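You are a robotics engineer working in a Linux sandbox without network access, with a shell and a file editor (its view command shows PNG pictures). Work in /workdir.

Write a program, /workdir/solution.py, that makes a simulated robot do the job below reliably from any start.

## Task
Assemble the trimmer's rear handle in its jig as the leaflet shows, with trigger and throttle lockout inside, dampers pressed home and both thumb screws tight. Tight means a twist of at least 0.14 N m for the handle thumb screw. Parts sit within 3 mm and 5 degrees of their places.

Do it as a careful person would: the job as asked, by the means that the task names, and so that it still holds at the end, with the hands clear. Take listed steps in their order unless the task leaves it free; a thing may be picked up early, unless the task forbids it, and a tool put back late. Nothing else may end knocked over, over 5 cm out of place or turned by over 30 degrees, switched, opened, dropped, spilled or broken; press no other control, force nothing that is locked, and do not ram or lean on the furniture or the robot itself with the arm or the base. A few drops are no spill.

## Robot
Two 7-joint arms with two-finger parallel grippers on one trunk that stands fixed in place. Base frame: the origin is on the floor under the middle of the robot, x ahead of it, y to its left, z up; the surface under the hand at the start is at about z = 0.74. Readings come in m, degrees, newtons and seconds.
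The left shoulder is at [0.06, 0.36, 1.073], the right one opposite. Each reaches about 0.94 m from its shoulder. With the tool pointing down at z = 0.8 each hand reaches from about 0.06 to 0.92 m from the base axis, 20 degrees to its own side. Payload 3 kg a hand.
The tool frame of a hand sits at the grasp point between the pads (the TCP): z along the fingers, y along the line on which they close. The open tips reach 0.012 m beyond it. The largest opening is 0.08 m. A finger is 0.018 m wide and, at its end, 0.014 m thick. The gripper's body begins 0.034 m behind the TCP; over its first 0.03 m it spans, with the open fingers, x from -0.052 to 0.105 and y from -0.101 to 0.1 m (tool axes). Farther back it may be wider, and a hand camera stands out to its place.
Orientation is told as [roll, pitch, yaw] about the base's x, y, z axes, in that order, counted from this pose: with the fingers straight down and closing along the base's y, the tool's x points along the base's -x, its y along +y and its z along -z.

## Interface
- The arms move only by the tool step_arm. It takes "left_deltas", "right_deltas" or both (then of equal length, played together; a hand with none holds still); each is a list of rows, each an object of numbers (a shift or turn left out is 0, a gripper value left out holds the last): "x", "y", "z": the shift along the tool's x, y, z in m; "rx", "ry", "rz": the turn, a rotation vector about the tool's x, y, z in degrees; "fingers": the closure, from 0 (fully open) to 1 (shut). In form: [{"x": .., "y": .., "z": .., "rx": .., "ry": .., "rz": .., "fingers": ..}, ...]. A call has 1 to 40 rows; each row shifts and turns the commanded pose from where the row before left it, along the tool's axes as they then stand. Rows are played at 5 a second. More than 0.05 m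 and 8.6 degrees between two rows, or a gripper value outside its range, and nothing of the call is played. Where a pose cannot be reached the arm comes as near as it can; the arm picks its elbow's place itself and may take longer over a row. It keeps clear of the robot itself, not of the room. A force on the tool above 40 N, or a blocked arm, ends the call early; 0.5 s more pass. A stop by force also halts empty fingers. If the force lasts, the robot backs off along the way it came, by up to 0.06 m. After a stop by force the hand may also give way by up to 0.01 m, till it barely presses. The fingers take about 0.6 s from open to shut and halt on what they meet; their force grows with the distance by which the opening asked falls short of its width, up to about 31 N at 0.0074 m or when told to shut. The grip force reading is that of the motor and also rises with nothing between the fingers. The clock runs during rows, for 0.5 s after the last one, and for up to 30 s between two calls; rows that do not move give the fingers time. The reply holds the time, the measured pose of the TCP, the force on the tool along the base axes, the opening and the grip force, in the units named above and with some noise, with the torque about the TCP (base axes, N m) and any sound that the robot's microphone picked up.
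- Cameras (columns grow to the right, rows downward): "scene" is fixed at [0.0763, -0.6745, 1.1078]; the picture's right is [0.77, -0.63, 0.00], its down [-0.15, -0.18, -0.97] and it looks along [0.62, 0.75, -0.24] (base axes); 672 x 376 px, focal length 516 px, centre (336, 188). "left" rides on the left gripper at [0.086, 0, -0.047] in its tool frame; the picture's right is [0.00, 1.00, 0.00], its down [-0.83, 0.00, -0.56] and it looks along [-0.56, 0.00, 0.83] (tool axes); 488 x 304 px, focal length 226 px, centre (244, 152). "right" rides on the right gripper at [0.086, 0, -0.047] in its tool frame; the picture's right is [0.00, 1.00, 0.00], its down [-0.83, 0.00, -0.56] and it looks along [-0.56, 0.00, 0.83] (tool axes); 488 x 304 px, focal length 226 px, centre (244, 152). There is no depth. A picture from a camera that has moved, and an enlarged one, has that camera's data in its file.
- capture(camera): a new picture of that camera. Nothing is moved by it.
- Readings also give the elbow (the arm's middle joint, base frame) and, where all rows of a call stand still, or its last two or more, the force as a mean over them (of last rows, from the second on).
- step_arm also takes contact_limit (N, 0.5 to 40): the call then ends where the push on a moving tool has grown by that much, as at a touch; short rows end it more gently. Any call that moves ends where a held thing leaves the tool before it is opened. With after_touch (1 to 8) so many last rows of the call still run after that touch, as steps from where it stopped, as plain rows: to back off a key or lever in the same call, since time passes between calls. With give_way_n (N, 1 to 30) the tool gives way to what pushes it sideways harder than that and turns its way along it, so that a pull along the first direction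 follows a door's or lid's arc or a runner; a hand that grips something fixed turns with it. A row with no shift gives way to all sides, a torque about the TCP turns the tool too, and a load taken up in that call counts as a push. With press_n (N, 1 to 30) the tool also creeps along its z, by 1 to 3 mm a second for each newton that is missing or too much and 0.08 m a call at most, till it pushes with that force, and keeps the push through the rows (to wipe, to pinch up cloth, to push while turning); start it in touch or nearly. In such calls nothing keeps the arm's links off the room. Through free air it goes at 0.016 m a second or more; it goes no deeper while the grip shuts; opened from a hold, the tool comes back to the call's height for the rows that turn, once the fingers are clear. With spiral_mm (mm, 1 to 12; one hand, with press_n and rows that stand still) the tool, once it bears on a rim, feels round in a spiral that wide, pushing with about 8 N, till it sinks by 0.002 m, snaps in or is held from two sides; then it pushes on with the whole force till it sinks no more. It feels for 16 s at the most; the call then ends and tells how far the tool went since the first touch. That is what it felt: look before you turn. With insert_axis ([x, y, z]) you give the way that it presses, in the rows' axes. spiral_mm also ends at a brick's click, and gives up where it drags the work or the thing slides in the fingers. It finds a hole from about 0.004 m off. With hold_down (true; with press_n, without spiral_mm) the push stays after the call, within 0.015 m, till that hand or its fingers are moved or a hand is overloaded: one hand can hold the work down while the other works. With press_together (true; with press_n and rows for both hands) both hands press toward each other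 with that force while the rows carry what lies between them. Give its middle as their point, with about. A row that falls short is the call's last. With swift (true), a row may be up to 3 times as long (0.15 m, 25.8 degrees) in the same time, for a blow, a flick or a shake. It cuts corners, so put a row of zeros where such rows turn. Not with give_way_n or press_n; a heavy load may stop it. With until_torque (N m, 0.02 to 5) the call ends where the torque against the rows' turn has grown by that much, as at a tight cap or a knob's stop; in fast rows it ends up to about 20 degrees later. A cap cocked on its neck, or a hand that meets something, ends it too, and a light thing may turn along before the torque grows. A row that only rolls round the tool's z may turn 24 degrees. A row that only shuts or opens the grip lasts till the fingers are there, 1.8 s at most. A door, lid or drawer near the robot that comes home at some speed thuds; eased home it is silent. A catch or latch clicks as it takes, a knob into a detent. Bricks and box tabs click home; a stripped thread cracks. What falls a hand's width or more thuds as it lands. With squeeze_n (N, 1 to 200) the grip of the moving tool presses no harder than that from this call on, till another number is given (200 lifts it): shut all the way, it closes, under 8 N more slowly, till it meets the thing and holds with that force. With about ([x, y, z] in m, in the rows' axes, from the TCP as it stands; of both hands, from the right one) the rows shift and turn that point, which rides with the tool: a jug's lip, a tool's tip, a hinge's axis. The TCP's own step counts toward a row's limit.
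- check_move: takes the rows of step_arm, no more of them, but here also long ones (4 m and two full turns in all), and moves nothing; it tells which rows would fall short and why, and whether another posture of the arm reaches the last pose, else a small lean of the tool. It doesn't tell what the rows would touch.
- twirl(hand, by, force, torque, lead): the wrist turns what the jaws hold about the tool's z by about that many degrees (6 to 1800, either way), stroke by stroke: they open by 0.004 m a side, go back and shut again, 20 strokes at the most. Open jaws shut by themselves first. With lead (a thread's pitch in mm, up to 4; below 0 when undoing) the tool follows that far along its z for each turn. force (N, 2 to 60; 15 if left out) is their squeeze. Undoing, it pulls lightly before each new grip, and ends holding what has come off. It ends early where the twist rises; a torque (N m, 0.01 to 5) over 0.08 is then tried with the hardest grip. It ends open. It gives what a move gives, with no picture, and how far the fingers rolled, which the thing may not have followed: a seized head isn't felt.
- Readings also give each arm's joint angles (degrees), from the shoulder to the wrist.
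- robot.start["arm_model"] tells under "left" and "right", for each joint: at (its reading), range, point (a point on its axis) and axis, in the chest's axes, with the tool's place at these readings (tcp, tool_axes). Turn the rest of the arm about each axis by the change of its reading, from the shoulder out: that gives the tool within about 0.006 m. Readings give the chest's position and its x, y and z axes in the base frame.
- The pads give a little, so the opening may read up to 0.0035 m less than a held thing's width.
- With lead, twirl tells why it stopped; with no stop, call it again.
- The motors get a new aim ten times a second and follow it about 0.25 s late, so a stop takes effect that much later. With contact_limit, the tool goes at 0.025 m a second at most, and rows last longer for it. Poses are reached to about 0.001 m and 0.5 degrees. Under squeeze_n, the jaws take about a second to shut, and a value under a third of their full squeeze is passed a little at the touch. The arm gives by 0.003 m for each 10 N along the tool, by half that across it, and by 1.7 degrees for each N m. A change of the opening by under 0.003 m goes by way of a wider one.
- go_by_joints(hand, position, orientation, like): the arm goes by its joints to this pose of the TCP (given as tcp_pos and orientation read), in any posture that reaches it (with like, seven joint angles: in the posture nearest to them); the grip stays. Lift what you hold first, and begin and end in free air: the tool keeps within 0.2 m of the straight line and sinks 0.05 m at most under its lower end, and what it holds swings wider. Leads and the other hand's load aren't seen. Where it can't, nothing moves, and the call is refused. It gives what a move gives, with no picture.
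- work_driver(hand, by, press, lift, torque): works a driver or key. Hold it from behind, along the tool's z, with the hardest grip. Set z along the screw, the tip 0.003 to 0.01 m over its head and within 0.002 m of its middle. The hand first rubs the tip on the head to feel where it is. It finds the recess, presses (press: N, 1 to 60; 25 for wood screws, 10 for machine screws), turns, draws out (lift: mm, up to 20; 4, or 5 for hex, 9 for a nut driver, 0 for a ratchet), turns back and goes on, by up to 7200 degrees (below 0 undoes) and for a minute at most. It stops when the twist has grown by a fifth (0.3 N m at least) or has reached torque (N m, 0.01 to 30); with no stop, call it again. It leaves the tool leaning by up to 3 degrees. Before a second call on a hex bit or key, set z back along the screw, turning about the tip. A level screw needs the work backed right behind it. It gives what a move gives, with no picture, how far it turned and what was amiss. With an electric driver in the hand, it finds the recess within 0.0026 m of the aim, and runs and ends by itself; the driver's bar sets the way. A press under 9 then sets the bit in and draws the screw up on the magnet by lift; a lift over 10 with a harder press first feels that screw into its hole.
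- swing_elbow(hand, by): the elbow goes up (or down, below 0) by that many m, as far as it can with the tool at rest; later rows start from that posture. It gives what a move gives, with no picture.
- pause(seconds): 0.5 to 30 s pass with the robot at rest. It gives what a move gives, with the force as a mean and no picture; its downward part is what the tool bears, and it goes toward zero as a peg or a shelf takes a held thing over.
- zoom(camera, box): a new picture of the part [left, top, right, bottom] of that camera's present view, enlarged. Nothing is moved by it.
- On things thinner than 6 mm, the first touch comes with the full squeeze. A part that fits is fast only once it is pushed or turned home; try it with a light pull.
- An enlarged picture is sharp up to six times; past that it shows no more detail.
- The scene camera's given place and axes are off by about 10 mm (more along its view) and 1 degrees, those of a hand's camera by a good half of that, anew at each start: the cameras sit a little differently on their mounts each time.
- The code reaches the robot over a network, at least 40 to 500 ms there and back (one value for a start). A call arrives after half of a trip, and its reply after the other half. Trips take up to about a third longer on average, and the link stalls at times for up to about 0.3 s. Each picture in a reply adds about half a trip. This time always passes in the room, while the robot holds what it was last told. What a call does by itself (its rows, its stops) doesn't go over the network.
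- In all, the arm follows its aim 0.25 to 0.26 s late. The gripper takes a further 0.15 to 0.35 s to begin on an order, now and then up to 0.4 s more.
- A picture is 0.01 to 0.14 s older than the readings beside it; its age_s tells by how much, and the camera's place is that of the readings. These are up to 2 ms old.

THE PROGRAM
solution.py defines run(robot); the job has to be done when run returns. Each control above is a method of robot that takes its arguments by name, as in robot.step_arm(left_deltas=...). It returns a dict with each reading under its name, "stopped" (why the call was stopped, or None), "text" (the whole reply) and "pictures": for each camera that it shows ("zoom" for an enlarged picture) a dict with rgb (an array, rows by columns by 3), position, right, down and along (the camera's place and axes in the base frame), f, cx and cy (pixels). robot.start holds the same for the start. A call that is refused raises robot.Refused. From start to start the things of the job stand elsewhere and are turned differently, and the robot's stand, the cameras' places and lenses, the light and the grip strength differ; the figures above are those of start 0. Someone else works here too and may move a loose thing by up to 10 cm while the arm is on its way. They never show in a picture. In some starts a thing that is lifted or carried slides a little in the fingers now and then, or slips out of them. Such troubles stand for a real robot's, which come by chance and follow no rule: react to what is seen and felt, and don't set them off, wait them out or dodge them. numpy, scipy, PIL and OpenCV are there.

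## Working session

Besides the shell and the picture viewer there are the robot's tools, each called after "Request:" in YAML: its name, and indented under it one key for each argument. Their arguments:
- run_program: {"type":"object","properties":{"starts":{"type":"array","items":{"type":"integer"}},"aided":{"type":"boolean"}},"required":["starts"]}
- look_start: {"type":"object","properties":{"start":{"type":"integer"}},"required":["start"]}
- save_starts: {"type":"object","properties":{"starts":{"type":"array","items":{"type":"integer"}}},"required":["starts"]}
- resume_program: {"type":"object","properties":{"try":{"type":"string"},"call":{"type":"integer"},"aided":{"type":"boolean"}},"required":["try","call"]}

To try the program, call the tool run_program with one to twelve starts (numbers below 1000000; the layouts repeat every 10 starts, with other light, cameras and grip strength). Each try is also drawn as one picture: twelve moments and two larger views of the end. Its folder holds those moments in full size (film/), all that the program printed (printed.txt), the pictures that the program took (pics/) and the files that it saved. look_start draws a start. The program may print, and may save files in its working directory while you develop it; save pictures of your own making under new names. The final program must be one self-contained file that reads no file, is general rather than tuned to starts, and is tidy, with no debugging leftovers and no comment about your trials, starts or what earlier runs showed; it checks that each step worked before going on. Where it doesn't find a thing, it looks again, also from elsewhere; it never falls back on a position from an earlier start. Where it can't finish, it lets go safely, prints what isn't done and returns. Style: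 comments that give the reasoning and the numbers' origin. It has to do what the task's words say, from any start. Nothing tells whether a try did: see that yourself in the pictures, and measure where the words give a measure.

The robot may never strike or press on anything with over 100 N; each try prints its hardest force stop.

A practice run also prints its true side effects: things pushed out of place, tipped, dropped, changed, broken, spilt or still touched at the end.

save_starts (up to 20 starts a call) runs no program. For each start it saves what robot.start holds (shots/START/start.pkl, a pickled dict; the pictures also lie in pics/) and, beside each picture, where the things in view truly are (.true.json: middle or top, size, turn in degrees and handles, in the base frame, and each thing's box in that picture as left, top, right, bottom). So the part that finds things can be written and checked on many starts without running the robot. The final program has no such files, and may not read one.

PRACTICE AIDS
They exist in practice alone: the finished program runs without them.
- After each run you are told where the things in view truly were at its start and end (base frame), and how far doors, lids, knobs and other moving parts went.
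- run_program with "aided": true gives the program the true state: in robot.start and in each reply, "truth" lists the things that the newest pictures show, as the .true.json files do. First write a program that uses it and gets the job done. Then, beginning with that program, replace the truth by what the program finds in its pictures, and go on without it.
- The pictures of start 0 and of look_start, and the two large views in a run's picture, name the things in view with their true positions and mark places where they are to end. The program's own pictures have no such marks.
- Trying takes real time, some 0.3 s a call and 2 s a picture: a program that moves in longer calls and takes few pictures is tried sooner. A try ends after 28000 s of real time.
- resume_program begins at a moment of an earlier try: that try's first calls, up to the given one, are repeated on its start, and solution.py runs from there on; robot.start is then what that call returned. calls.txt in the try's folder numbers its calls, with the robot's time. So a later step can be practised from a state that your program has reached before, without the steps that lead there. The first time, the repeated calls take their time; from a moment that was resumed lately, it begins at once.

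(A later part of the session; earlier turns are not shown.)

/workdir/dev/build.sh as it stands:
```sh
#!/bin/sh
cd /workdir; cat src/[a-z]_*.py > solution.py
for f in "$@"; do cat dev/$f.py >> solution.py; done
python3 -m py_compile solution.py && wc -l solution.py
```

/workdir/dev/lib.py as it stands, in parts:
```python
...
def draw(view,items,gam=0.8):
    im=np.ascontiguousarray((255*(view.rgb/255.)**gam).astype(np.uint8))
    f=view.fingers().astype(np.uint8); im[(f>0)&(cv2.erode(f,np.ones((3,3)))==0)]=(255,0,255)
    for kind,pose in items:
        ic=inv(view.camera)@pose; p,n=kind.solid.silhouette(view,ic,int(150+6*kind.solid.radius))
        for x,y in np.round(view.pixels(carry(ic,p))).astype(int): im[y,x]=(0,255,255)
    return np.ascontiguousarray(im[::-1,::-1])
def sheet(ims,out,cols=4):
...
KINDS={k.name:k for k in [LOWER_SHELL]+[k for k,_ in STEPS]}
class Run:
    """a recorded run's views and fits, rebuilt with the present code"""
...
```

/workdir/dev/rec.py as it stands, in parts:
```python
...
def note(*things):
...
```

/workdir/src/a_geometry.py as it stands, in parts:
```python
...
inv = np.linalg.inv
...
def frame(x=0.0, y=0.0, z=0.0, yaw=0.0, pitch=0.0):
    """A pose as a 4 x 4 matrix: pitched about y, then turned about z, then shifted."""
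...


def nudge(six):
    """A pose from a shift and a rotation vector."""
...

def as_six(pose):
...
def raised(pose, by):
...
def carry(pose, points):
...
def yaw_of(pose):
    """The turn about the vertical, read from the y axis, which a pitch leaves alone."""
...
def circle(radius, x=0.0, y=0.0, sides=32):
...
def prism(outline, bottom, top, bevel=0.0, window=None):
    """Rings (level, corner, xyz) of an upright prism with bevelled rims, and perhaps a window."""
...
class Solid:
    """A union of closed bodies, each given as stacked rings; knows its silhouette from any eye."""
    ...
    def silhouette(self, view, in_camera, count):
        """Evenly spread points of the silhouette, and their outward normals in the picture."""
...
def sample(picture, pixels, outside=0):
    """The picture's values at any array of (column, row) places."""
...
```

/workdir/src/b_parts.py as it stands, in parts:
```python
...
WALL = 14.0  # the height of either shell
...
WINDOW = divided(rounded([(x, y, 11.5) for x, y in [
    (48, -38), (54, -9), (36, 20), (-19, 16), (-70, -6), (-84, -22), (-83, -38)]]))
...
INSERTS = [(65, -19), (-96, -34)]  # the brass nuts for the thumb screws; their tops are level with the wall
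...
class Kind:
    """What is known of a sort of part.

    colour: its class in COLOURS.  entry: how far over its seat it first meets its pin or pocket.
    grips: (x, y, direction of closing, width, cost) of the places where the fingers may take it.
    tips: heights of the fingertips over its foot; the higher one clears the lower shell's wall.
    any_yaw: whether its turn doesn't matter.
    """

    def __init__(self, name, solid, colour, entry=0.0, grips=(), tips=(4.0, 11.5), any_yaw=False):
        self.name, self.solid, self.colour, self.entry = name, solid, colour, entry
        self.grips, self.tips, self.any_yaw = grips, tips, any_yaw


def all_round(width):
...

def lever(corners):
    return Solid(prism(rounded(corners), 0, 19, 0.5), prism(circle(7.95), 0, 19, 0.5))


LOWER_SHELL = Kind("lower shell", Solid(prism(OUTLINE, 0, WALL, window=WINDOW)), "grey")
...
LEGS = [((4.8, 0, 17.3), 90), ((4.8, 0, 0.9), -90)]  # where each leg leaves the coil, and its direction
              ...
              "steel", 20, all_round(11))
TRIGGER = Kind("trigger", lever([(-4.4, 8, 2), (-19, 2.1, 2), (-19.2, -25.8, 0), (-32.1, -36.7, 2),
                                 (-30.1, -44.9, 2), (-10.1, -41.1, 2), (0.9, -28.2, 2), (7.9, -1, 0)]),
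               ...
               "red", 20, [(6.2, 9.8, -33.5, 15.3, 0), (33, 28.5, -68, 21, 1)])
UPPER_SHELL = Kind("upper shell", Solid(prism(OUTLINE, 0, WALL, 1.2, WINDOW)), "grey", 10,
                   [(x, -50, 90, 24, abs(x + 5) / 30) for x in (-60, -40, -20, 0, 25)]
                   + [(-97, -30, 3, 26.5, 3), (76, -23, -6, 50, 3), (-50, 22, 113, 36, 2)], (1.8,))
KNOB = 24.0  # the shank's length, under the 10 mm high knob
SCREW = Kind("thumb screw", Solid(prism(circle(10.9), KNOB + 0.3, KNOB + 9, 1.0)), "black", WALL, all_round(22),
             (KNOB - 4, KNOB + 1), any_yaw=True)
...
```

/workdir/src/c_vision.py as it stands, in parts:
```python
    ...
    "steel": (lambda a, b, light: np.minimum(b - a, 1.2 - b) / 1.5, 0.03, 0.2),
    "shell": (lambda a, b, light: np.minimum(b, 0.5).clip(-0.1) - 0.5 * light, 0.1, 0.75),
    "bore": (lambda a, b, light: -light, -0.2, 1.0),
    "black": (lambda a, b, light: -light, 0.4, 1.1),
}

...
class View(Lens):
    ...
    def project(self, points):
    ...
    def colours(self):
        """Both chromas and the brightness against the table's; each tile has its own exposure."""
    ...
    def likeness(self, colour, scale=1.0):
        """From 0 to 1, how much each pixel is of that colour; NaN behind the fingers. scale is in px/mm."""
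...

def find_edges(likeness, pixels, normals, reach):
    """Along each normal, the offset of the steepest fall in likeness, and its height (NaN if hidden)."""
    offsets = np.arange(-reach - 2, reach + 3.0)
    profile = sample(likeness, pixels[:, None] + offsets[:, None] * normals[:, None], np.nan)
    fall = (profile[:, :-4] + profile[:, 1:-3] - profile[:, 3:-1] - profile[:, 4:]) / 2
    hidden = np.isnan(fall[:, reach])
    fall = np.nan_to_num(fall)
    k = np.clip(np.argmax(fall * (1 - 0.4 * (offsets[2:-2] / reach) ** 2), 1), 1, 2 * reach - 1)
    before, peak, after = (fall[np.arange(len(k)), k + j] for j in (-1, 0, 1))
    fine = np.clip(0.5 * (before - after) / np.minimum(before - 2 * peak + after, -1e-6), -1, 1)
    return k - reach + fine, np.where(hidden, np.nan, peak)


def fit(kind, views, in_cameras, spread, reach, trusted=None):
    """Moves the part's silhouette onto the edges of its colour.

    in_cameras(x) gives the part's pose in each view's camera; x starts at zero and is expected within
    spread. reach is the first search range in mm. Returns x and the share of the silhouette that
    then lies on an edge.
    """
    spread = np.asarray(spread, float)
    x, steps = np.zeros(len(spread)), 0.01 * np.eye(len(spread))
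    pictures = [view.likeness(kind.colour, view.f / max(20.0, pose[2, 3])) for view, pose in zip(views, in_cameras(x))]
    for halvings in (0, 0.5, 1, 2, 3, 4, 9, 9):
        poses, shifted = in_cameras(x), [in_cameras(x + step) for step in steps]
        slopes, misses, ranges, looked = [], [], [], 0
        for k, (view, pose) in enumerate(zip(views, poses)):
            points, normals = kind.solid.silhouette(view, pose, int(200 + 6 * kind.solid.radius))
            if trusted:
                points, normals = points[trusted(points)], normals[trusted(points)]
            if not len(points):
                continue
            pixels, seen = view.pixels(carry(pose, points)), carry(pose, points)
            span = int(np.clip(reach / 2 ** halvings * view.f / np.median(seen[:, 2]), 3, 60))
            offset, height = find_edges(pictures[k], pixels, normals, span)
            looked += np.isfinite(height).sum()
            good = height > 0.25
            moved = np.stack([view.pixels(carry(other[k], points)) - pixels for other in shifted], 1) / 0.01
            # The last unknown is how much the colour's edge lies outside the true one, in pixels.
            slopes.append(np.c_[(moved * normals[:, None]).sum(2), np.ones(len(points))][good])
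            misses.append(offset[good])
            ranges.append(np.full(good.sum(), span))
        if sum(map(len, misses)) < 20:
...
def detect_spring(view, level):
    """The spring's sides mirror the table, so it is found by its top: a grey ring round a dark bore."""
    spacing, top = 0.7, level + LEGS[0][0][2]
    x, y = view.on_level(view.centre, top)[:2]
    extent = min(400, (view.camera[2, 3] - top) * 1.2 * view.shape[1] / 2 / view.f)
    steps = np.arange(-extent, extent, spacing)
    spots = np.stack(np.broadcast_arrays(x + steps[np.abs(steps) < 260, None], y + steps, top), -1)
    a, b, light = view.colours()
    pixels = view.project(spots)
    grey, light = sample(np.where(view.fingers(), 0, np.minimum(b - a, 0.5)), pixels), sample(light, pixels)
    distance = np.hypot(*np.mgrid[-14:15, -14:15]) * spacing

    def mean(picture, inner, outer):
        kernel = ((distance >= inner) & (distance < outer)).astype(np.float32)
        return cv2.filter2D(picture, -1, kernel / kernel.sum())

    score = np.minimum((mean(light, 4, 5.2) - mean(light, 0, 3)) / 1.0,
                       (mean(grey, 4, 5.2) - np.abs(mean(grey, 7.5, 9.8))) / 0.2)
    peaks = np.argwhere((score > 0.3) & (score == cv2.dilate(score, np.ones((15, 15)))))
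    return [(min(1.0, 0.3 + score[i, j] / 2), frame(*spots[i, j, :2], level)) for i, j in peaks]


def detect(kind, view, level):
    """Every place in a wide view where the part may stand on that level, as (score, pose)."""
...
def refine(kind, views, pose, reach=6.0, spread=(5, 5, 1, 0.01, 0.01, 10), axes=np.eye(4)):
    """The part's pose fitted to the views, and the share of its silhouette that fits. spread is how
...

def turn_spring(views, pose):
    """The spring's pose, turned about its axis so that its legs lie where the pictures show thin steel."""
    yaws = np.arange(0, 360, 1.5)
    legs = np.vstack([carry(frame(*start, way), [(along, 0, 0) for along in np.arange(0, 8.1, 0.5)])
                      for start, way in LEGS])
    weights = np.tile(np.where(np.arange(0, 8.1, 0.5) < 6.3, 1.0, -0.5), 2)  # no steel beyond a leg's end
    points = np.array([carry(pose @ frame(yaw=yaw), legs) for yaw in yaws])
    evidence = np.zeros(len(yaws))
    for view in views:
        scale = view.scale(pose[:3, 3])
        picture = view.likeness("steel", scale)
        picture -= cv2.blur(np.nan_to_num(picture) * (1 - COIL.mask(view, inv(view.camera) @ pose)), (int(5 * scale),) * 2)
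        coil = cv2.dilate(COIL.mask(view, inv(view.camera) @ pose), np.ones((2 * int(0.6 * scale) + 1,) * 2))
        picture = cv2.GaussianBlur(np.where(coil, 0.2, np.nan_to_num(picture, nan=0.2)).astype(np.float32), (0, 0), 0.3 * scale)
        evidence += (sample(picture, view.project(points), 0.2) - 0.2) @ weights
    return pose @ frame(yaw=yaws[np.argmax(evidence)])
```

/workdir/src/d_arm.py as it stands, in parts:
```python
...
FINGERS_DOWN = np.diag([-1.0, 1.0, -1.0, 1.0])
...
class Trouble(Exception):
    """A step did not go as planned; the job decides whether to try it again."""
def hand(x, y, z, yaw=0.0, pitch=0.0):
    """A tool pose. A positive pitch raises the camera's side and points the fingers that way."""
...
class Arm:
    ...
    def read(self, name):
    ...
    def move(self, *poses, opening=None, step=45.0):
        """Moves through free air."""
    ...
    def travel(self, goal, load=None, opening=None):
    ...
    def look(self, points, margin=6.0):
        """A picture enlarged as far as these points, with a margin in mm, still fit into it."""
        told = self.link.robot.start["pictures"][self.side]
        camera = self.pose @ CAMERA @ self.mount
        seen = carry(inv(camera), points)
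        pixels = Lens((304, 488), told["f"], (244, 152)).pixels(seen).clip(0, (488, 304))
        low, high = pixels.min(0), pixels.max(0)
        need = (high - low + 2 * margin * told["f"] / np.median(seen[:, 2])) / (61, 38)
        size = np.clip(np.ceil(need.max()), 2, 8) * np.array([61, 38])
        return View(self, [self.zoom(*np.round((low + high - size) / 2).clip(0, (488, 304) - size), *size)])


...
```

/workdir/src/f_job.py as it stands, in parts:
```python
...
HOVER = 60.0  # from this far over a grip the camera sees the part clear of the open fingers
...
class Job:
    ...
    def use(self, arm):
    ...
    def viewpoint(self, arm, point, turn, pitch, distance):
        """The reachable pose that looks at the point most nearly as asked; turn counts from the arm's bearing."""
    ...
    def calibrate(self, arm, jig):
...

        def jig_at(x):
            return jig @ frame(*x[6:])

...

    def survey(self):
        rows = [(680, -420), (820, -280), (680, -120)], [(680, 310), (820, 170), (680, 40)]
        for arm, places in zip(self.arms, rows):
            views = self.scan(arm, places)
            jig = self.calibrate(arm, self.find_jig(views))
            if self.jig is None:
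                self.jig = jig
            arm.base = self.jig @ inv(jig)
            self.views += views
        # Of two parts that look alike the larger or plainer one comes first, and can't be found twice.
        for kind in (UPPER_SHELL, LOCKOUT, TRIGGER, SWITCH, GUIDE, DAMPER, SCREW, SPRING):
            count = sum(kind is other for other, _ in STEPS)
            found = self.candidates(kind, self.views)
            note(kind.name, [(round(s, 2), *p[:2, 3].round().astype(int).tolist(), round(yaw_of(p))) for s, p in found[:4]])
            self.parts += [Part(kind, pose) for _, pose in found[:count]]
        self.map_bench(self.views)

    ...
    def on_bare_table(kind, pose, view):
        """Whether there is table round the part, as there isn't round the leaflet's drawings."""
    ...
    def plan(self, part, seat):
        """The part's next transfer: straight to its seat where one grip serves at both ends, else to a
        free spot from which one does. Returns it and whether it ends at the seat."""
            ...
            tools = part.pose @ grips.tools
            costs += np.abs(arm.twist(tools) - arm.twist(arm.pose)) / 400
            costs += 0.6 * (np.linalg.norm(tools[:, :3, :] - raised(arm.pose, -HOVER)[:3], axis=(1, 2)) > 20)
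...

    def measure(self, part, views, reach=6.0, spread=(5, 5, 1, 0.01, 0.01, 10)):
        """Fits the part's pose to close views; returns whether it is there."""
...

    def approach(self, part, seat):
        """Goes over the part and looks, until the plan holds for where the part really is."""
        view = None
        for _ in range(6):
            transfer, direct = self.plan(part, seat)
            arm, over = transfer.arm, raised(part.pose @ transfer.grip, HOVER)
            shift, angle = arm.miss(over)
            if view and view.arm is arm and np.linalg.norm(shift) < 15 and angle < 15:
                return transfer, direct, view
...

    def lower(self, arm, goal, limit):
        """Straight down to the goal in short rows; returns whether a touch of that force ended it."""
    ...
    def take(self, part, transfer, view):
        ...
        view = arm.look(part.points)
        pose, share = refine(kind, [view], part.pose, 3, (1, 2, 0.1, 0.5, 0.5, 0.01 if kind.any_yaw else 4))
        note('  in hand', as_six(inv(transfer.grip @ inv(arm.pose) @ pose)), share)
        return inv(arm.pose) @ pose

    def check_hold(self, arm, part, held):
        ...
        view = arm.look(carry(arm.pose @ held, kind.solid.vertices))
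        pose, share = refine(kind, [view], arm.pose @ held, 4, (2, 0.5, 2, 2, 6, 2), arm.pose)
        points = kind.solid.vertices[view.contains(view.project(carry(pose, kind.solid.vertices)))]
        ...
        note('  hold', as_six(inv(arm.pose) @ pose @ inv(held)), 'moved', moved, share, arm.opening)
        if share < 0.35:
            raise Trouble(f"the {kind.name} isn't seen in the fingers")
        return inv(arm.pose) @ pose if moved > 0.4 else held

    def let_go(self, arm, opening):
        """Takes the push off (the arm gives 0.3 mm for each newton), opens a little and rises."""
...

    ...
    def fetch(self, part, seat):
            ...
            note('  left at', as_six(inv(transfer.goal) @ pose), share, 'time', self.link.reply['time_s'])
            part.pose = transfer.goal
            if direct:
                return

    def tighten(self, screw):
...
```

View /workdir/pics/a.png

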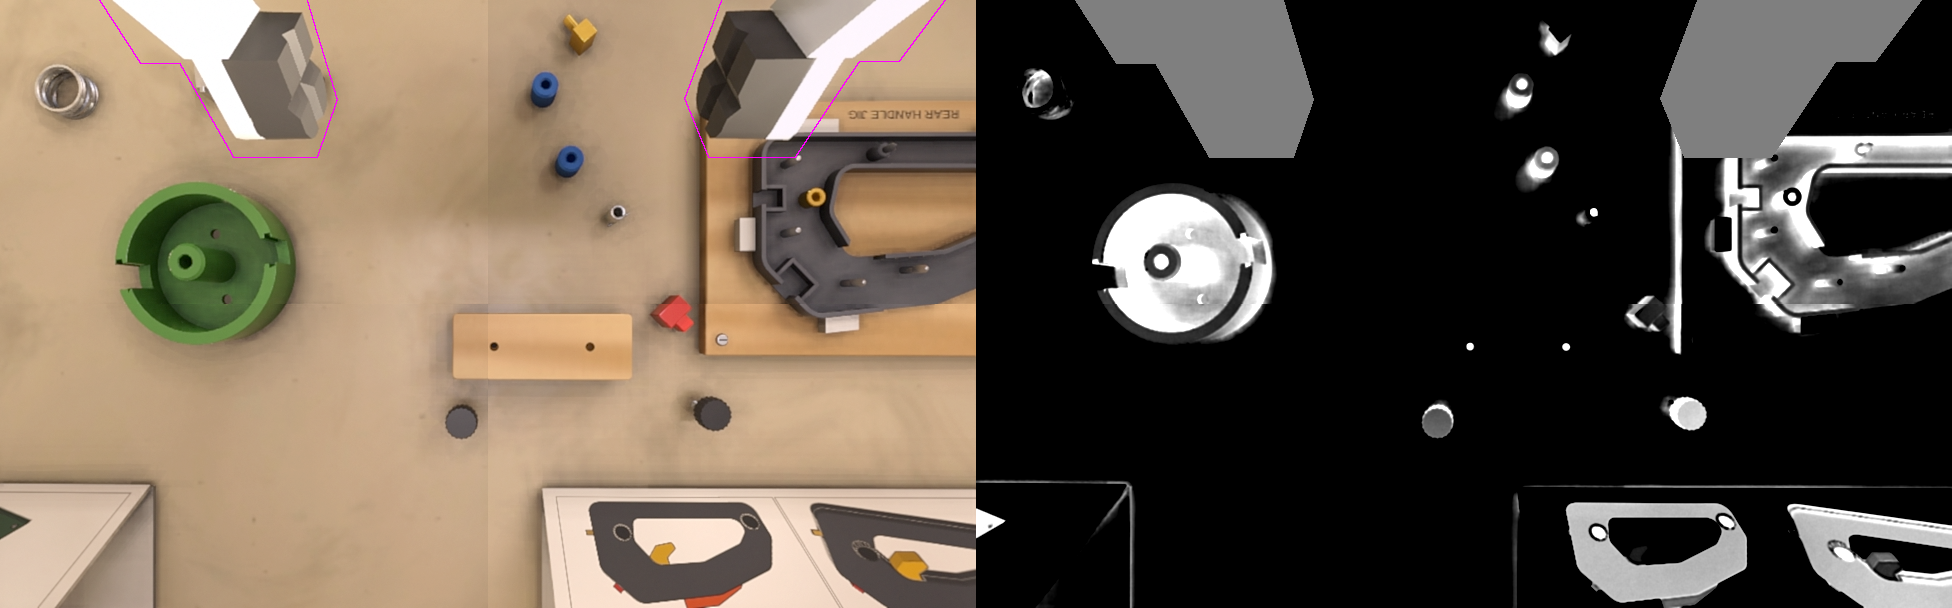

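```bash
cd /workdir/src; python3 - <<'EOF'
p='c_vision.py'; s=open(p).read()
s=s.replace('''    "shell": (lambda a, b, light: np.minimum(b, 0.5).clip(-0.1) - 0.5 * light, 0.1, 0.75),
    "bore": (lambda a, b, light: -light, -0.2, 1.0),
    "black": (lambda a, b, light: -light, 0.4, 1.1),
''','''    "dark grey": (lambda a, b, light: np.minimum(b, 1.2 - b).clip(-0.1, 0.5) - 0.5 * light, 0.1, 0.75),
    "bore": (lambda a, b, light: -light, -0.2, 1.0),
    "hole": (lambda a, b, light: -light, 0.6, 2.2),
''')
s=s.replace('''    pictures = [view.likeness(kind.colour, view.f / max(20.0, pose[2, 3])) for view, pose in zip(views, in_cameras(x))]
''','''    looks = [(k, view, solid, view.likeness(colour, view.f / max(20.0, pose[2, 3])))
             for k, (view, pose) in enumerate(zip(views, in_cameras(x))) for solid, colour in kind.looks]
''')
s=s.replace('''        for k, (view, pose) in enumerate(zip(views, poses)):
            points, normals = kind.solid.silhouette(view, pose, int(200 + 6 * kind.solid.radius))
''','''        for k, view, solid, likeness in looks:
            pose = poses[k]
            points, normals = solid.silhouette(view, pose, int(65 * solid.radius ** 0.5))
''').replace("find_edges(pictures[k], pixels","find_edges(likeness, pixels")
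a=s.index('def turn_spring')
s=s[:a]+'''def turn_spring(views, pose):
    """The spring's pose, turned about its axis so that the sides and the end of its upper leg lie on edges."""
    yaws = np.arange(0, 360, 0.5)
    along = np.r_[np.arange(3.2, LEG, 0.35), LEG - 0.3, LEG + 0.3]  # where the leg stands clear of the coil
    axes = np.array([carry(pose @ frame(yaw=yaw), np.add(LEG_ROOT, along[:, None] * (0, 1, 0))) for yaw in yaws])
    evidence = np.zeros(len(yaws))
    for view in views:
        scale, axis = view.scale(carry(pose, LEG_ROOT)), view.project(axes)
        picture = cv2.GaussianBlur(np.dstack(view.colours()) * np.float32((2, 2, 1)), (0, 0), 0.1 * scale)
        way = axis[:, -1:] - axis[:, :1]
        across = way[..., ::-1] * (1, -1) * scale / np.linalg.norm(way, axis=2, keepdims=True)
        end = np.array([-0.35, 0, 0.35])[:, None] * across
        pairs = [(axis[:, :-2] + side * (WIRE - 0.25) * across, axis[:, :-2] + side * (WIRE + 0.25) * across)
                 for side in (-1, 1)] + [(axis[:, -2:-1] + end, axis[:, -1:] + end)]
        for inside, outside in pairs:
            evidence += np.log(0.04 + np.linalg.norm((sample(picture, inside) - sample(picture, outside)).mean(1), axis=1))
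    return pose @ frame(yaw=yaws[np.argmax(evidence)])
'''
s=s.replace("level + LEGS[0][0][2]","level + LEG_ROOT[2]")
open(p,'w').write(s)

p='b_parts.py'; s=open(p).read()
s=s.replace('''    any_yaw: whether its turn doesn't matter.
''','''    any_yaw: whether its turn doesn't matter.  holes: (solid, colour) of dark holes in its top.
''').replace("any_yaw=False):","any_yaw=False, holes=()):").replace('''        self.grips, self.tips, self.any_yaw = grips, tips, any_yaw
''','''        self.grips, self.tips, self.any_yaw = grips, tips, any_yaw
        self.looks = [(solid, colour), *holes]
''')
s=s.replace('''def lever(''','''def disc(radius, x, y, z):
    return Solid(prism(circle(radius, x, y), z - 0.05, z))


def lever(''')
a=s.index('COIL = '); b=s.index('TRIGGER = ')
s=s[:a]+'''LEG_ROOT, LEG, WIRE = (4.8, 0, 17.3), 6.0, 0.7  # the spring's upper leg runs from its root along y
BORE = Kind("spring's bore", disc(3.9, 0, 0, 18), "bore")
SPRING = Kind("return spring", Solid(prism(circle(5.2), 0.4, 17.8, 0.5)), "steel", 20, all_round(11), holes=BORE.looks)
'''+s[b:]
s=s.replace('1.2, WINDOW)), "grey", 10,','1.2, WINDOW)), "dark grey", 10,')
s=s.replace("(-50, 22, 113, 36, 2)], (1.8,))","(-50, 22, 113, 36, 2)], (1.8,),\n                   holes=[(disc(3.2, x, y, WALL), \"hole\") for x, y in INSERTS])")
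s=s.replace('"black", WALL','"dark grey", WALL')
open(p,'w').write(s)

p='d_arm.py'; s=open(p).read()
s=s.replace("np.clip(np.ceil(need.max()), 2, 8)","np.clip(np.ceil(need.max()), 1, 8)")
open(p,'w').write(s)

p='f_job.py'; s=open(p).read()
a=s.index('        def jig_at(x):'); b=s.index('    def survey(self)')
s=s[:a]+'''        arm.offset = np.mean([view.offset for view in views], 0)

        def solve(jig, mount, reach, height):
            def in_cameras(x):
                return [inv(view.nominal @ mount @ nudge(x[:6])) @ jig @ frame(*x[6:]) for view in views]

            # The task gives the mount's error as some 6 mm and 0.6 degrees.
            x, share = fit(LOWER_SHELL, views, in_cameras, (6, 6, 8, 1, 1, 1, 10, 10, height, 3), reach, wall_top)
            note('calibrated', arm.side, as_six(mount @ nudge(x[:6])), as_six(jig @ frame(*x[6:])), share)
            if share < 0.6:
                raise Trouble("the lower shell doesn't fit its pictures")
            return jig @ frame(*x[6:]), mount @ nudge(x[:6])

        jig, mount = solve(jig, np.eye(4), 20, 3)
        # Pictures from above hardly tell a higher board from a lower camera; a touch through the window does.
        touch = hand(*carry(jig, (0, -12, 12)), yaw_of(jig) + 90)
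        arm.travel(raised(touch, 8), opening=0)
        if not self.lower(arm, raised(touch, -8), 2):
            raise Trouble("the jig's board isn't felt")
        rise = carry(arm.pose, (0, 0, 12))[2] - jig[2, 3]
        arm.move(raised(arm.pose, HOVER))
        jig, arm.mount = solve(raised(jig, rise), mount, 4, 0.05)
        arm.calibrated = True
        return jig

'''+s[b:]
a=s.index('    def measure(self'); b=s.index('    def approach(self')
s=s[:a]+'''    def measure(self, part, views, reach=6.0):
        """Fits the part's pose to close views; returns whether it is there."""
        turn = 0.01 if part.kind.any_yaw or part.kind is SPRING else 10
        pose, share = refine(part.kind, views, part.pose, reach, (5, 5, 0.2, 0.01, 0.01, turn))
        note('  measured', part.kind.name, len(views), as_six(pose), 'change', pose[:3, 3] - part.pose[:3, 3], share)
        if share > 0.4:
            part.pose = pose
        return share > 0.4

    def spring_turn(self, arm, part):
        """Looks straight down the spring's bore, from two sides, to see which way its legs point."""
        views = []
        for turn in (180, 90):
            arm.travel(self.viewpoint(arm, carry(part.pose, (0, 0, 18)), -arm.sign * turn, 34, 170))
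            views.append(arm.look(part.points))
        pose, share = refine(BORE, views, part.pose, 3, (3, 3, 0.3, 0.01, 0.01, 0.01))
        if share < 0.5:
            raise Trouble("the return spring isn't where it was")
        part.pose = turn_spring(views, pose)
        note('  spring', as_six(part.pose), share, [round(yaw_of(turn_spring([v], refine(BORE, [v], pose, 1, (1, 1, 0.01, 0.01, 0.01, 0.01))[0])), 1) for v in views])

'''+s[b:]
s=s.replace('''        view = None
        for _ in range(6):''','''        view = None
        if part.kind is SPRING:
            arm = self.plan(part, seat)[0].arm
            self.use(arm)
            self.spring_turn(arm, part)
        for _ in range(6):''')
s=s.replace("0.01 if kind.any_yaw else 4))","0.01 if kind.any_yaw or kind is SPRING else 4))")
s=s.replace('''inv(transfer.grip @ inv(arm.pose) @ pose)), share)
        return inv(arm.pose) @ pose''','''inv(transfer.grip @ inv(view.tool) @ pose)), share)
        return inv(view.tool) @ pose''')
a=s.index("        pose, share = refine(kind, [view], arm.pose @ held, 4"); b=s.index("    def let_go(")
s=s[:a]+s[a:b].replace("arm.pose","view.tool").replace("share < 0.35","share < 0.25")+s[b:]
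s=s.replace('''            part.pose = transfer.goal
            if direct:''','''            part.pose = transfer.goal
            if direct and kind is SPRING:
                self.spring_turn(arm, part)
            if direct:''')
open(p,'w').write(s)
EOF
cd ../dev; sed -i 's/^def note(\*things):\n//' rec.py; cat > t10.py <<'EOF'
from lib import *
r=Run('011')
ims=[]
for name,vs,p0,a,k,(p,share),who in r.fits:
    if name in('upper shell','return spring') and who not in('candidates',) and vs[-1] not in(42,43,44):
        K=KINDS[name]; V=[r.view(v) for v in vs]; q,sh=refine(K,V,p0,*a,**k); print(who,vs,as_six(q).round(2),round(sh,2),as_six(inv(V[-1].tool)@q@(frame(-50,22) if K is UPPER_SHELL else frame())@FINGERS_DOWN).round(2))
        if len(ims)<12: ims+=[draw(V[-1],[(K,q)])]
sheet(ims[-8:],'a',4)
j=r.job
for v in range(0,3):
    V=r.view(v)
    for sc,p in detect(SCREW,V,j.table): print(v,round(sc,2),p[:2,3].round(),j.on_bare_table(SCREW,p,V))
EOF
python3 - <<'EOF'
s=open('lib.py').read()
s=s.replace('''    for kind,pose in items:
        ic=inv(view.camera)@pose; p,n=kind.solid.silhouette(view,ic,int(150+6*kind.solid.radius))''','''    for solid,pose in [(s,p) for k,p in items for s,_ in k.looks]:
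        ic=inv(view.camera)@pose; p,n=solid.silhouette(view,ic,int(65*solid.radius**.5))''')
open('lib.py','w').write(s)
EOF
python3 t10.py; ./build.sh rec
```

```text
measure [45] [ 759.65 -198.64  741.83   -0.      0.     26.31] 0.83 [-21.3   -0.46  85.36  13.78 -14.12 -88.35]
measure [45] [ 759.65 -198.64  741.84   -0.      0.     40.54] 0.83 [ -21.3    -0.47   85.35   15.99  -12.76 -102.42]
measure [45, 46] [ 759.86 -199.    740.67   -0.      0.     43.47] 0.53 [ -4.06  -0.15  28.14  14.31 -13.58 -92.56]
measure [45, 46] [ 759.55 -198.4   742.29    0.      0.     58.53] 0.52 [  -2.94   -0.     26.79   16.63  -12.07 -107.46]
take [47] [ 758.52 -199.05  742.37   -0.51    0.21   58.56] 0.47 [ -3.18  -0.    26.74  15.   -13.95 -89.57]
check_hold [48] [799.79  -5.86 804.45  -0.89   0.9  -90.12] 0.42 [ -6.03  -0.48  27.66  15.43 -15.15 -89.26]
fetch [50] [799.62  -4.71 756.19   0.45   1.06 -90.06] 0.51 [-23.51  -1.97  84.93  15.27 -13.11 -89.39]
measure [63] [826.24 280.51 741.36   0.    -0.    61.39] 0.75 [15.68 -0.38 74.39  2.25 11.88 22.76]
measure [63, 64] [825.92 279.86 741.89   0.     0.    61.52] 0.7 [ 1.9   0.33 14.72  2.32 11.87 22.63]
take [65] [826.13 279.17 741.58  -0.16   0.52  61.29] 0.71 [ 2.04  0.33 14.44  2.1  12.3  22.9 ]
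check_hold [66] [769.55  -3.94 813.3    1.57   2.45 -90.01] 0.53 [ 2.41 -0.89 17.1   2.91 14.07 23.45]
0 0.68 [ 721. -242.] True
0 0.67 [ 673. -259.] True
1 0.63 [ 900. -305.] True
1 0.78 [ 894. -139.] True
1 0.66 [ 728. -234.] True
1 0.68 [ 680. -251.] True
2 0.66 [ 720. -225.] True
2 0.67 [ 672. -242.] True
1302 solution.py
```

View /workdir/pics/a.png

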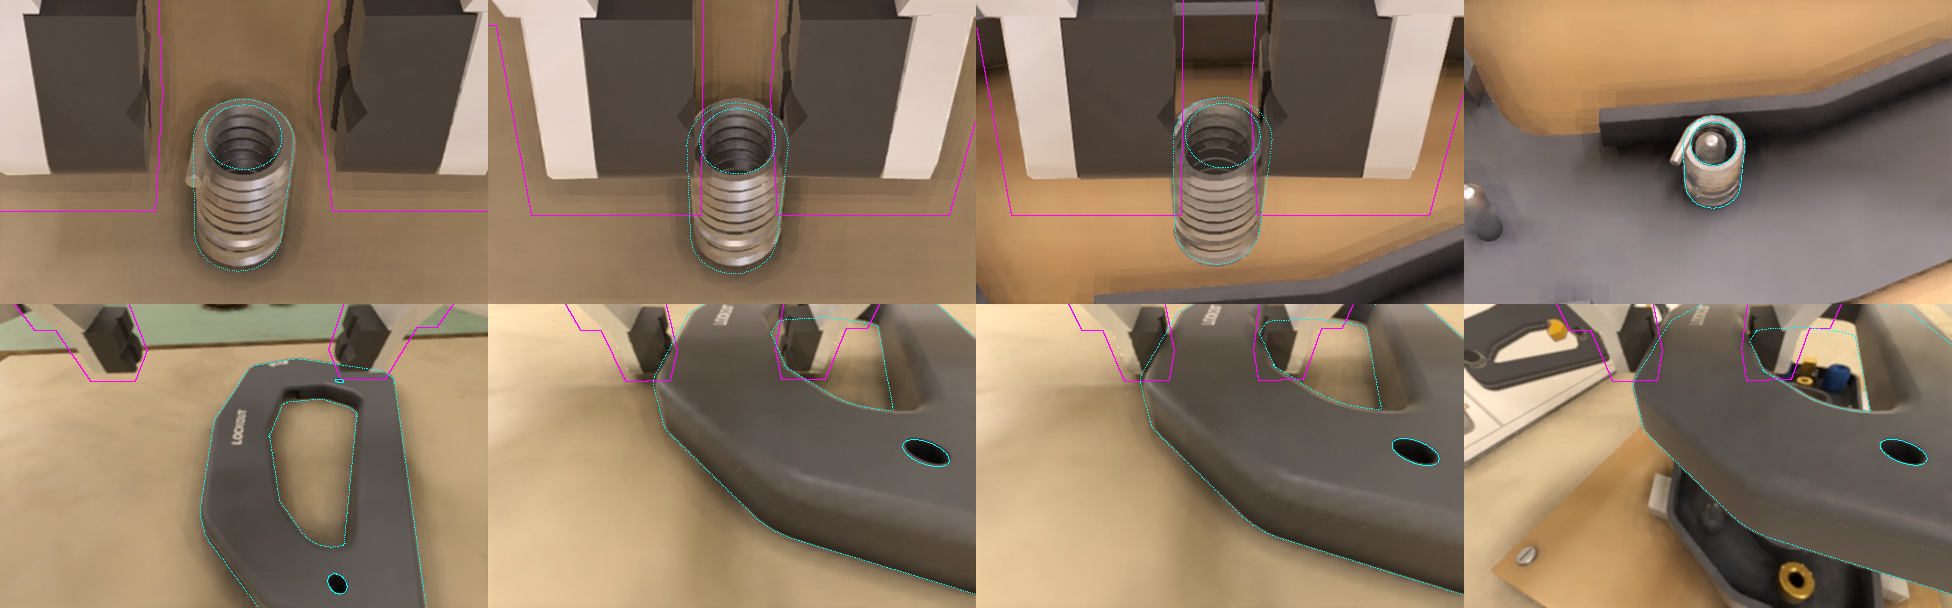

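```bash
cd /workdir/src; sed -i 's/np.minimum(b, 1.2 - b).clip(-0.1, 0.5) - 0.5 \* light/np.minimum(b.clip(-0.1, 0.5), 2 - 2 * b) - 0.5 * light/' c_vision.py; sed -i 's/if moved > 0.4 else held/if moved > 1.0 else held/' f_job.py; ../dev/build.sh rec
```

```text
1302 solution.py
```

Request:
run_program:
  starts: [0,1,3,4]

```text
start 0: the program ran to its end; ended at 243 s after 179 calls; force stops 0; side effects: rh spring is still touched; picture: runs/012_start0/film.png
truly, at the start (base frame, m): upper handle shell middle [0.823, 0.277, 0.747], turned 61.0 degrees; throttle trigger middle [0.604, 0.191, 0.749], turned 40.0 degrees; throttle lockout lever middle [0.582, 0.339, 0.749], turned 49.0 degrees; return spring middle [0.758, -0.198, 0.749], turned 31.0 degrees; stop switch middle [0.83, -0.155, 0.749], turned -46.0 degrees; throttle cable guide middle [0.629, -0.225, 0.749], turned -140.0 degrees; vibration damper middle [0.671, -0.248, 0.749], turned 23.0 degrees; vibration damper middle [0.722, -0.23, 0.749], turned 90.0 degrees; handle thumb screw middle [0.899, -0.304, 0.757], turned -135.0 degrees; handle thumb screw middle [0.893, -0.139, 0.757], turned 56.0 degrees; line eyelet middle [0.665, -0.41, 0.75], turned -90.0 degrees; screw block middle [0.85, -0.25, 0.753], turned -90.0 degrees; line eyelet middle [0.665, -0.485, 0.75], turned -84.0 degrees; line head housing middle [0.795, -0.48, 0.761], turned -80.0 degrees; lower handle shell middle [0.769, 0.001, 0.763], turned -90.0 degrees; feed spring middle [0.67, -0.59, 0.747], turned -90.0 degrees
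truly, at the end (base frame, m): upper handle shell middle [0.823, 0.277, 0.747], turned 61.0 degrees; throttle trigger middle [0.604, 0.191, 0.749], turned 40.0 degrees; throttle lockout lever middle [0.582, 0.339, 0.749], turned 49.0 degrees; return spring middle [0.795, -0.006, 0.801], turned -91.0 degrees; stop switch middle [0.81, -0.084, 0.765], turned -136.0 degrees; throttle cable guide middle [0.751, -0.102, 0.765], turned -92.0 degrees; vibration damper middle [0.727, -0.085, 0.766], turned 38.0 degrees; vibration damper middle [0.774, -0.085, 0.766], turned -114.0 degrees; handle thumb screw middle [0.899, -0.304, 0.757], turned -135.0 degrees; handle thumb screw middle [0.893, -0.139, 0.757], turned 56.0 degrees; lower handle shell middle [0.769, 0.0, 0.763], turned -90.0 degrees; leaflet middle [1.048, -0.037, 0.873], turned -90.0 degrees; screw block middle [0.85, -0.25, 0.753], turned -90.0 degrees; line eyelet middle [0.665, -0.41, 0.75], turned -90.0 degrees
Traceback (most recent call last):
  File "solution.py", line 1287, in run
    try: _run(rec)
         ~~~~^^^^^
  File "solution.py", line 1256, in run
    job.assemble()
    ~~~~~~~~~~~~^^
  File "solution.py", line 1245, in assemble
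    self.fetch(part, seat)
    ~~~~~~~~~~^^^^^^^^^^^^
  File "solution.py", line 1208, in fetch
    self.insert(arm, part, held, transfer.goal)
    ~~~~~~~~~~~^^^^^^^^^^^^^^^^^^^^^^^^^^^^^^^^
  File "solution.py", line 1183, in insert
    arm.move(over)
    ~~~~~~~~^^^^^^
  File "solution.py", line 653, in move
    raise Trouble(f"the {self.side} arm fell {np.linalg.norm(shift):.0f} mm and {angle:.0f} degrees short")
<run_path>.Trouble: the right arm fell 11 mm and 8 degrees short
calls 179 cpu 18.4

start 1: the program ran to its end; ended at 257 s after 176 calls; force stops 0; side effects: none; picture: runs/012_start1/film.png
truly, at the start (base frame, m): upper handle shell middle [0.943, 0.315, 0.747], turned -163.0 degrees; throttle trigger middle [0.684, 0.379, 0.749], turned 6.0 degrees; throttle lockout lever middle [0.657, 0.228, 0.749], turned 73.0 degrees; return spring middle [0.641, -0.15, 0.749], turned 121.0 degrees; stop switch middle [0.738, -0.27, 0.749], turned 87.0 degrees; throttle cable guide middle [0.884, -0.131, 0.749], turned -173.0 degrees; vibration damper middle [0.662, 0.107, 0.749], turned -43.0 degrees; vibration damper middle [0.587, -0.138, 0.749], turned -5.0 degrees; handle thumb screw middle [0.805, -0.152, 0.757], turned 81.0 degrees; handle thumb screw middle [0.786, -0.357, 0.757], turned -124.0 degrees; line eyelet middle [0.665, -0.41, 0.75], turned -90.0 degrees; screw block middle [0.85, -0.25, 0.753], turned -90.0 degrees; line eyelet middle [0.665, -0.485, 0.75], turned -84.0 degrees; lower handle shell middle [0.769, 0.001, 0.763], turned -90.0 degrees; line head housing middle [0.795, -0.48, 0.761], turned -80.0 degrees; feed spring middle [0.67, -0.59, 0.747], turned -90.0 degrees
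truly, at the end (base frame, m): upper handle shell middle [0.943, 0.315, 0.747], turned -163.0 degrees; throttle trigger middle [0.684, 0.379, 0.749], turned 6.0 degrees; throttle lockout lever middle [0.657, 0.228, 0.749], turned 73.0 degrees; return spring middle [0.641, -0.15, 0.749], turned 121.0 degrees; stop switch middle [0.808, -0.083, 0.765], turned -135.0 degrees; throttle cable guide middle [0.75, -0.101, 0.765], turned -90.0 degrees; vibration damper middle [0.726, -0.084, 0.766], turned -60.0 degrees; vibration damper middle [0.773, -0.084, 0.766], turned 128.0 degrees; handle thumb screw middle [0.805, -0.152, 0.757], turned 81.0 degrees; handle thumb screw middle [0.786, -0.357, 0.757], turned -124.0 degrees; lower handle shell middle [0.768, 0.002, 0.763], turned -90.0 degrees; screw block middle [0.85, -0.25, 0.753], turned -90.0 degrees; line eyelet middle [0.665, -0.41, 0.75], turned -90.0 degrees; line eyelet middle [0.665, -0.485, 0.75], turned -84.0 degrees; line head housing middle [0.795, -0.48, 0.761], turned -80.0 degrees; leaflet middle [1.073, -0.038, 0.873], turned -92.0 degrees
Traceback (most recent call last):
  File "solution.py", line 1287, in run
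    try: _run(rec)
         ~~~~^^^^^
  File "solution.py", line 1256, in run
    job.assemble()
    ~~~~~~~~~~~~^^
  File "solution.py", line 1245, in assemble
    self.fetch(part, seat)
    ~~~~~~~~~~^^^^^^^^^^^^
  File "solution.py", line 1196, in fetch
    transfer, direct, view = self.approach(part, seat)
                             ~~~~~~~~~~~~~^^^^^^^^^^^^
  File "solution.py", line 1115, in approach
    self.spring_turn(arm, part)
    ~~~~~~~~~~~~~~~~^^^^^^^^^^^
  File "solution.py", line 1105, in spring_turn
    raise Trouble("the return spring isn't where it was")
<run_path>.Trouble: the return spring isn't where it was
calls 176 cpu 18.9

start 3: the program ran to its end; ended at 77 s after 65 calls; force stops 0; side effects: none; picture: runs/012_start3/film.png
truly, at the start (base frame, m): upper handle shell middle [0.785, 0.109, 0.747], turned -106.0 degrees; throttle trigger middle [0.625, -0.098, 0.749], turned 156.0 degrees; throttle lockout lever middle [0.653, 0.219, 0.749], turned -90.0 degrees; return spring middle [0.884, -0.136, 0.749], turned -112.0 degrees; stop switch middle [0.728, -0.46, 0.749], turned 9.0 degrees; throttle cable guide middle [0.622, -0.317, 0.749], turned -13.0 degrees; vibration damper middle [0.762, -0.306, 0.749], turned -1.0 degrees; vibration damper middle [0.612, -0.487, 0.749], turned -50.0 degrees; handle thumb screw middle [0.693, -0.296, 0.757], turned -166.0 degrees; handle thumb screw middle [0.778, -0.356, 0.757], turned 104.0 degrees; line eyelet middle [0.665, -0.56, 0.75], turned -90.0 degrees
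truly, at the end (base frame, m): upper handle shell middle [0.785, 0.109, 0.747], turned -106.0 degrees; throttle trigger middle [0.625, -0.098, 0.749], turned 156.0 degrees; throttle lockout lever middle [0.653, 0.219, 0.749], turned -90.0 degrees; return spring middle [0.884, -0.136, 0.749], turned -112.0 degrees; stop switch middle [0.728, -0.46, 0.749], turned 9.0 degrees; throttle cable guide middle [0.622, -0.317, 0.749], turned -13.0 degrees; vibration damper middle [0.762, -0.306, 0.749], turned -1.0 degrees; vibration damper middle [0.612, -0.487, 0.749], turned -50.0 degrees; handle thumb screw middle [0.693, -0.296, 0.757], turned -166.0 degrees; handle thumb screw middle [0.778, -0.356, 0.757], turned 104.0 degrees; lower handle shell middle [0.769, -0.149, 0.763], turned -90.0 degrees; line eyelet middle [0.665, -0.56, 0.75], turned -90.0 degrees; screw block middle [0.85, -0.4, 0.753], turned -90.0 degrees; line eyelet middle [0.665, -0.635, 0.75], turned -84.0 degrees; leaflet middle [1.063, -0.09, 0.873], turned -79.0 degrees; feed spring middle [0.67, -0.74, 0.747], turned -90.0 degrees
Traceback (most recent call last):
  File "solution.py", line 1287, in run
    try: _run(rec)
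         ~~~~^^^^^
  File "solution.py", line 1255, in run
    job.survey()
    ~~~~~~~~~~^^
  File "solution.py", line 956, in survey
    jig = self.calibrate(arm, self.find_jig(views))
  File "solution.py", line 943, in calibrate
    arm.travel(raised(touch, 8), opening=0)
    ~~~~~~~~~~^^^^^^^^^^^^^^^^^^^^^^^^^^^^^
  File "solution.py", line 692, in travel
    self.move(*self.route(goal, load), opening=opening)
    ~~~~~~~~~^^^^^^^^^^^^^^^^^^^^^^^^^^^^^^^^^^^^^^^^^^
  File "solution.py", line 653, in move
    raise Trouble(f"the {self.side} arm fell {np.linalg.norm(shift):.0f} mm and {angle:.0f} degrees short")
<run_path>.Trouble: the left arm fell 85 mm and 0 degrees short
calls 65 cpu 5.2

start 4: the program ran to its end; ended at 70 s after 61 calls; force stops 0; side effects: none; picture: runs/012_start4/film.png
truly, at the start (base frame, m): upper handle shell middle [0.839, 0.283, 0.747], turned -169.0 degrees; throttle trigger middle [0.653, 0.174, 0.749], turned -119.0 degrees; throttle lockout lever middle [0.796, 0.141, 0.749], turned -27.0 degrees; return spring middle [0.723, 0.144, 0.749], turned -117.0 degrees; stop switch middle [0.698, -0.256, 0.749], turned 88.0 degrees; throttle cable guide middle [0.654, -0.164, 0.749], turned 50.0 degrees; vibration damper middle [0.66, -0.385, 0.749], turned -53.0 degrees; vibration damper middle [0.619, -0.381, 0.749], turned -60.0 degrees; handle thumb screw middle [0.788, -0.25, 0.757], turned 168.0 degrees; handle thumb screw middle [0.799, -0.434, 0.757], turned -45.0 degrees; line eyelet middle [0.665, -0.46, 0.75], turned -90.0 degrees; line eyelet middle [0.665, -0.535, 0.75], turned -84.0 degrees; lower handle shell middle [0.769, -0.049, 0.763], turned -90.0 degrees; screw block middle [0.85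, -0.3, 0.753], turned -90.0 degrees; line head housing middle [0.795, -0.53, 0.761], turned -80.0 degrees; feed spring middle [0.67, -0.64, 0.747], turned -90.0 degrees
truly, at the end (base frame, m): upper handle shell middle [0.839, 0.283, 0.747], turned -169.0 degrees; throttle trigger middle [0.653, 0.174, 0.749], turned -119.0 degrees; throttle lockout lever middle [0.796, 0.141, 0.749], turned -27.0 degrees; return spring middle [0.723, 0.144, 0.749], turned -117.0 degrees; stop switch middle [0.698, -0.256, 0.749], turned 88.0 degrees; throttle cable guide middle [0.654, -0.164, 0.749], turned 50.0 degrees; vibration damper middle [0.66, -0.385, 0.749], turned -53.0 degrees; vibration damper middle [0.619, -0.381, 0.749], turned -60.0 degrees; handle thumb screw middle [0.788, -0.25, 0.757], turned 168.0 degrees; handle thumb screw middle [0.799, -0.434, 0.757], turned -45.0 degrees; lower handle shell middle [0.769, -0.049, 0.763], turned -90.0 degrees; screw block middle [0.85, -0.3, 0.753], turned -90.0 degrees; line eyelet middle [0.665, -0.46, 0.75], turned -90.0 degrees; line eyelet middle [0.665, -0.535, 0.75], turned -84.0 degrees; leaflet middle [1.075, -0.083, 0.873], turned -81.0 degrees; feed spring middle [0.67, -0.64, 0.747], turned -90.0 degrees
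Traceback (most recent call last):
  File "solution.py", line 1287, in run
    try: _run(rec)
         ~~~~^^^^^
  File "solution.py", line 1255, in run
    job.survey()
    ~~~~~~~~~~^^
  File "solution.py", line 956, in survey
    jig = self.calibrate(arm, self.find_jig(views))
  File "solution.py", line 943, in calibrate
    arm.travel(raised(touch, 8), opening=0)
    ~~~~~~~~~~^^^^^^^^^^^^^^^^^^^^^^^^^^^^^
  File "solution.py", line 692, in travel
    self.move(*self.route(goal, load), opening=opening)
    ~~~~~~~~~^^^^^^^^^^^^^^^^^^^^^^^^^^^^^^^^^^^^^^^^^^
  File "solution.py", line 653, in move
    raise Trouble(f"the {self.side} arm fell {np.linalg.norm(shift):.0f} mm and {angle:.0f} degrees short")
<run_path>.Trouble: the left arm fell 34 mm and 0 degrees short
calls 61 cpu 4.9
```

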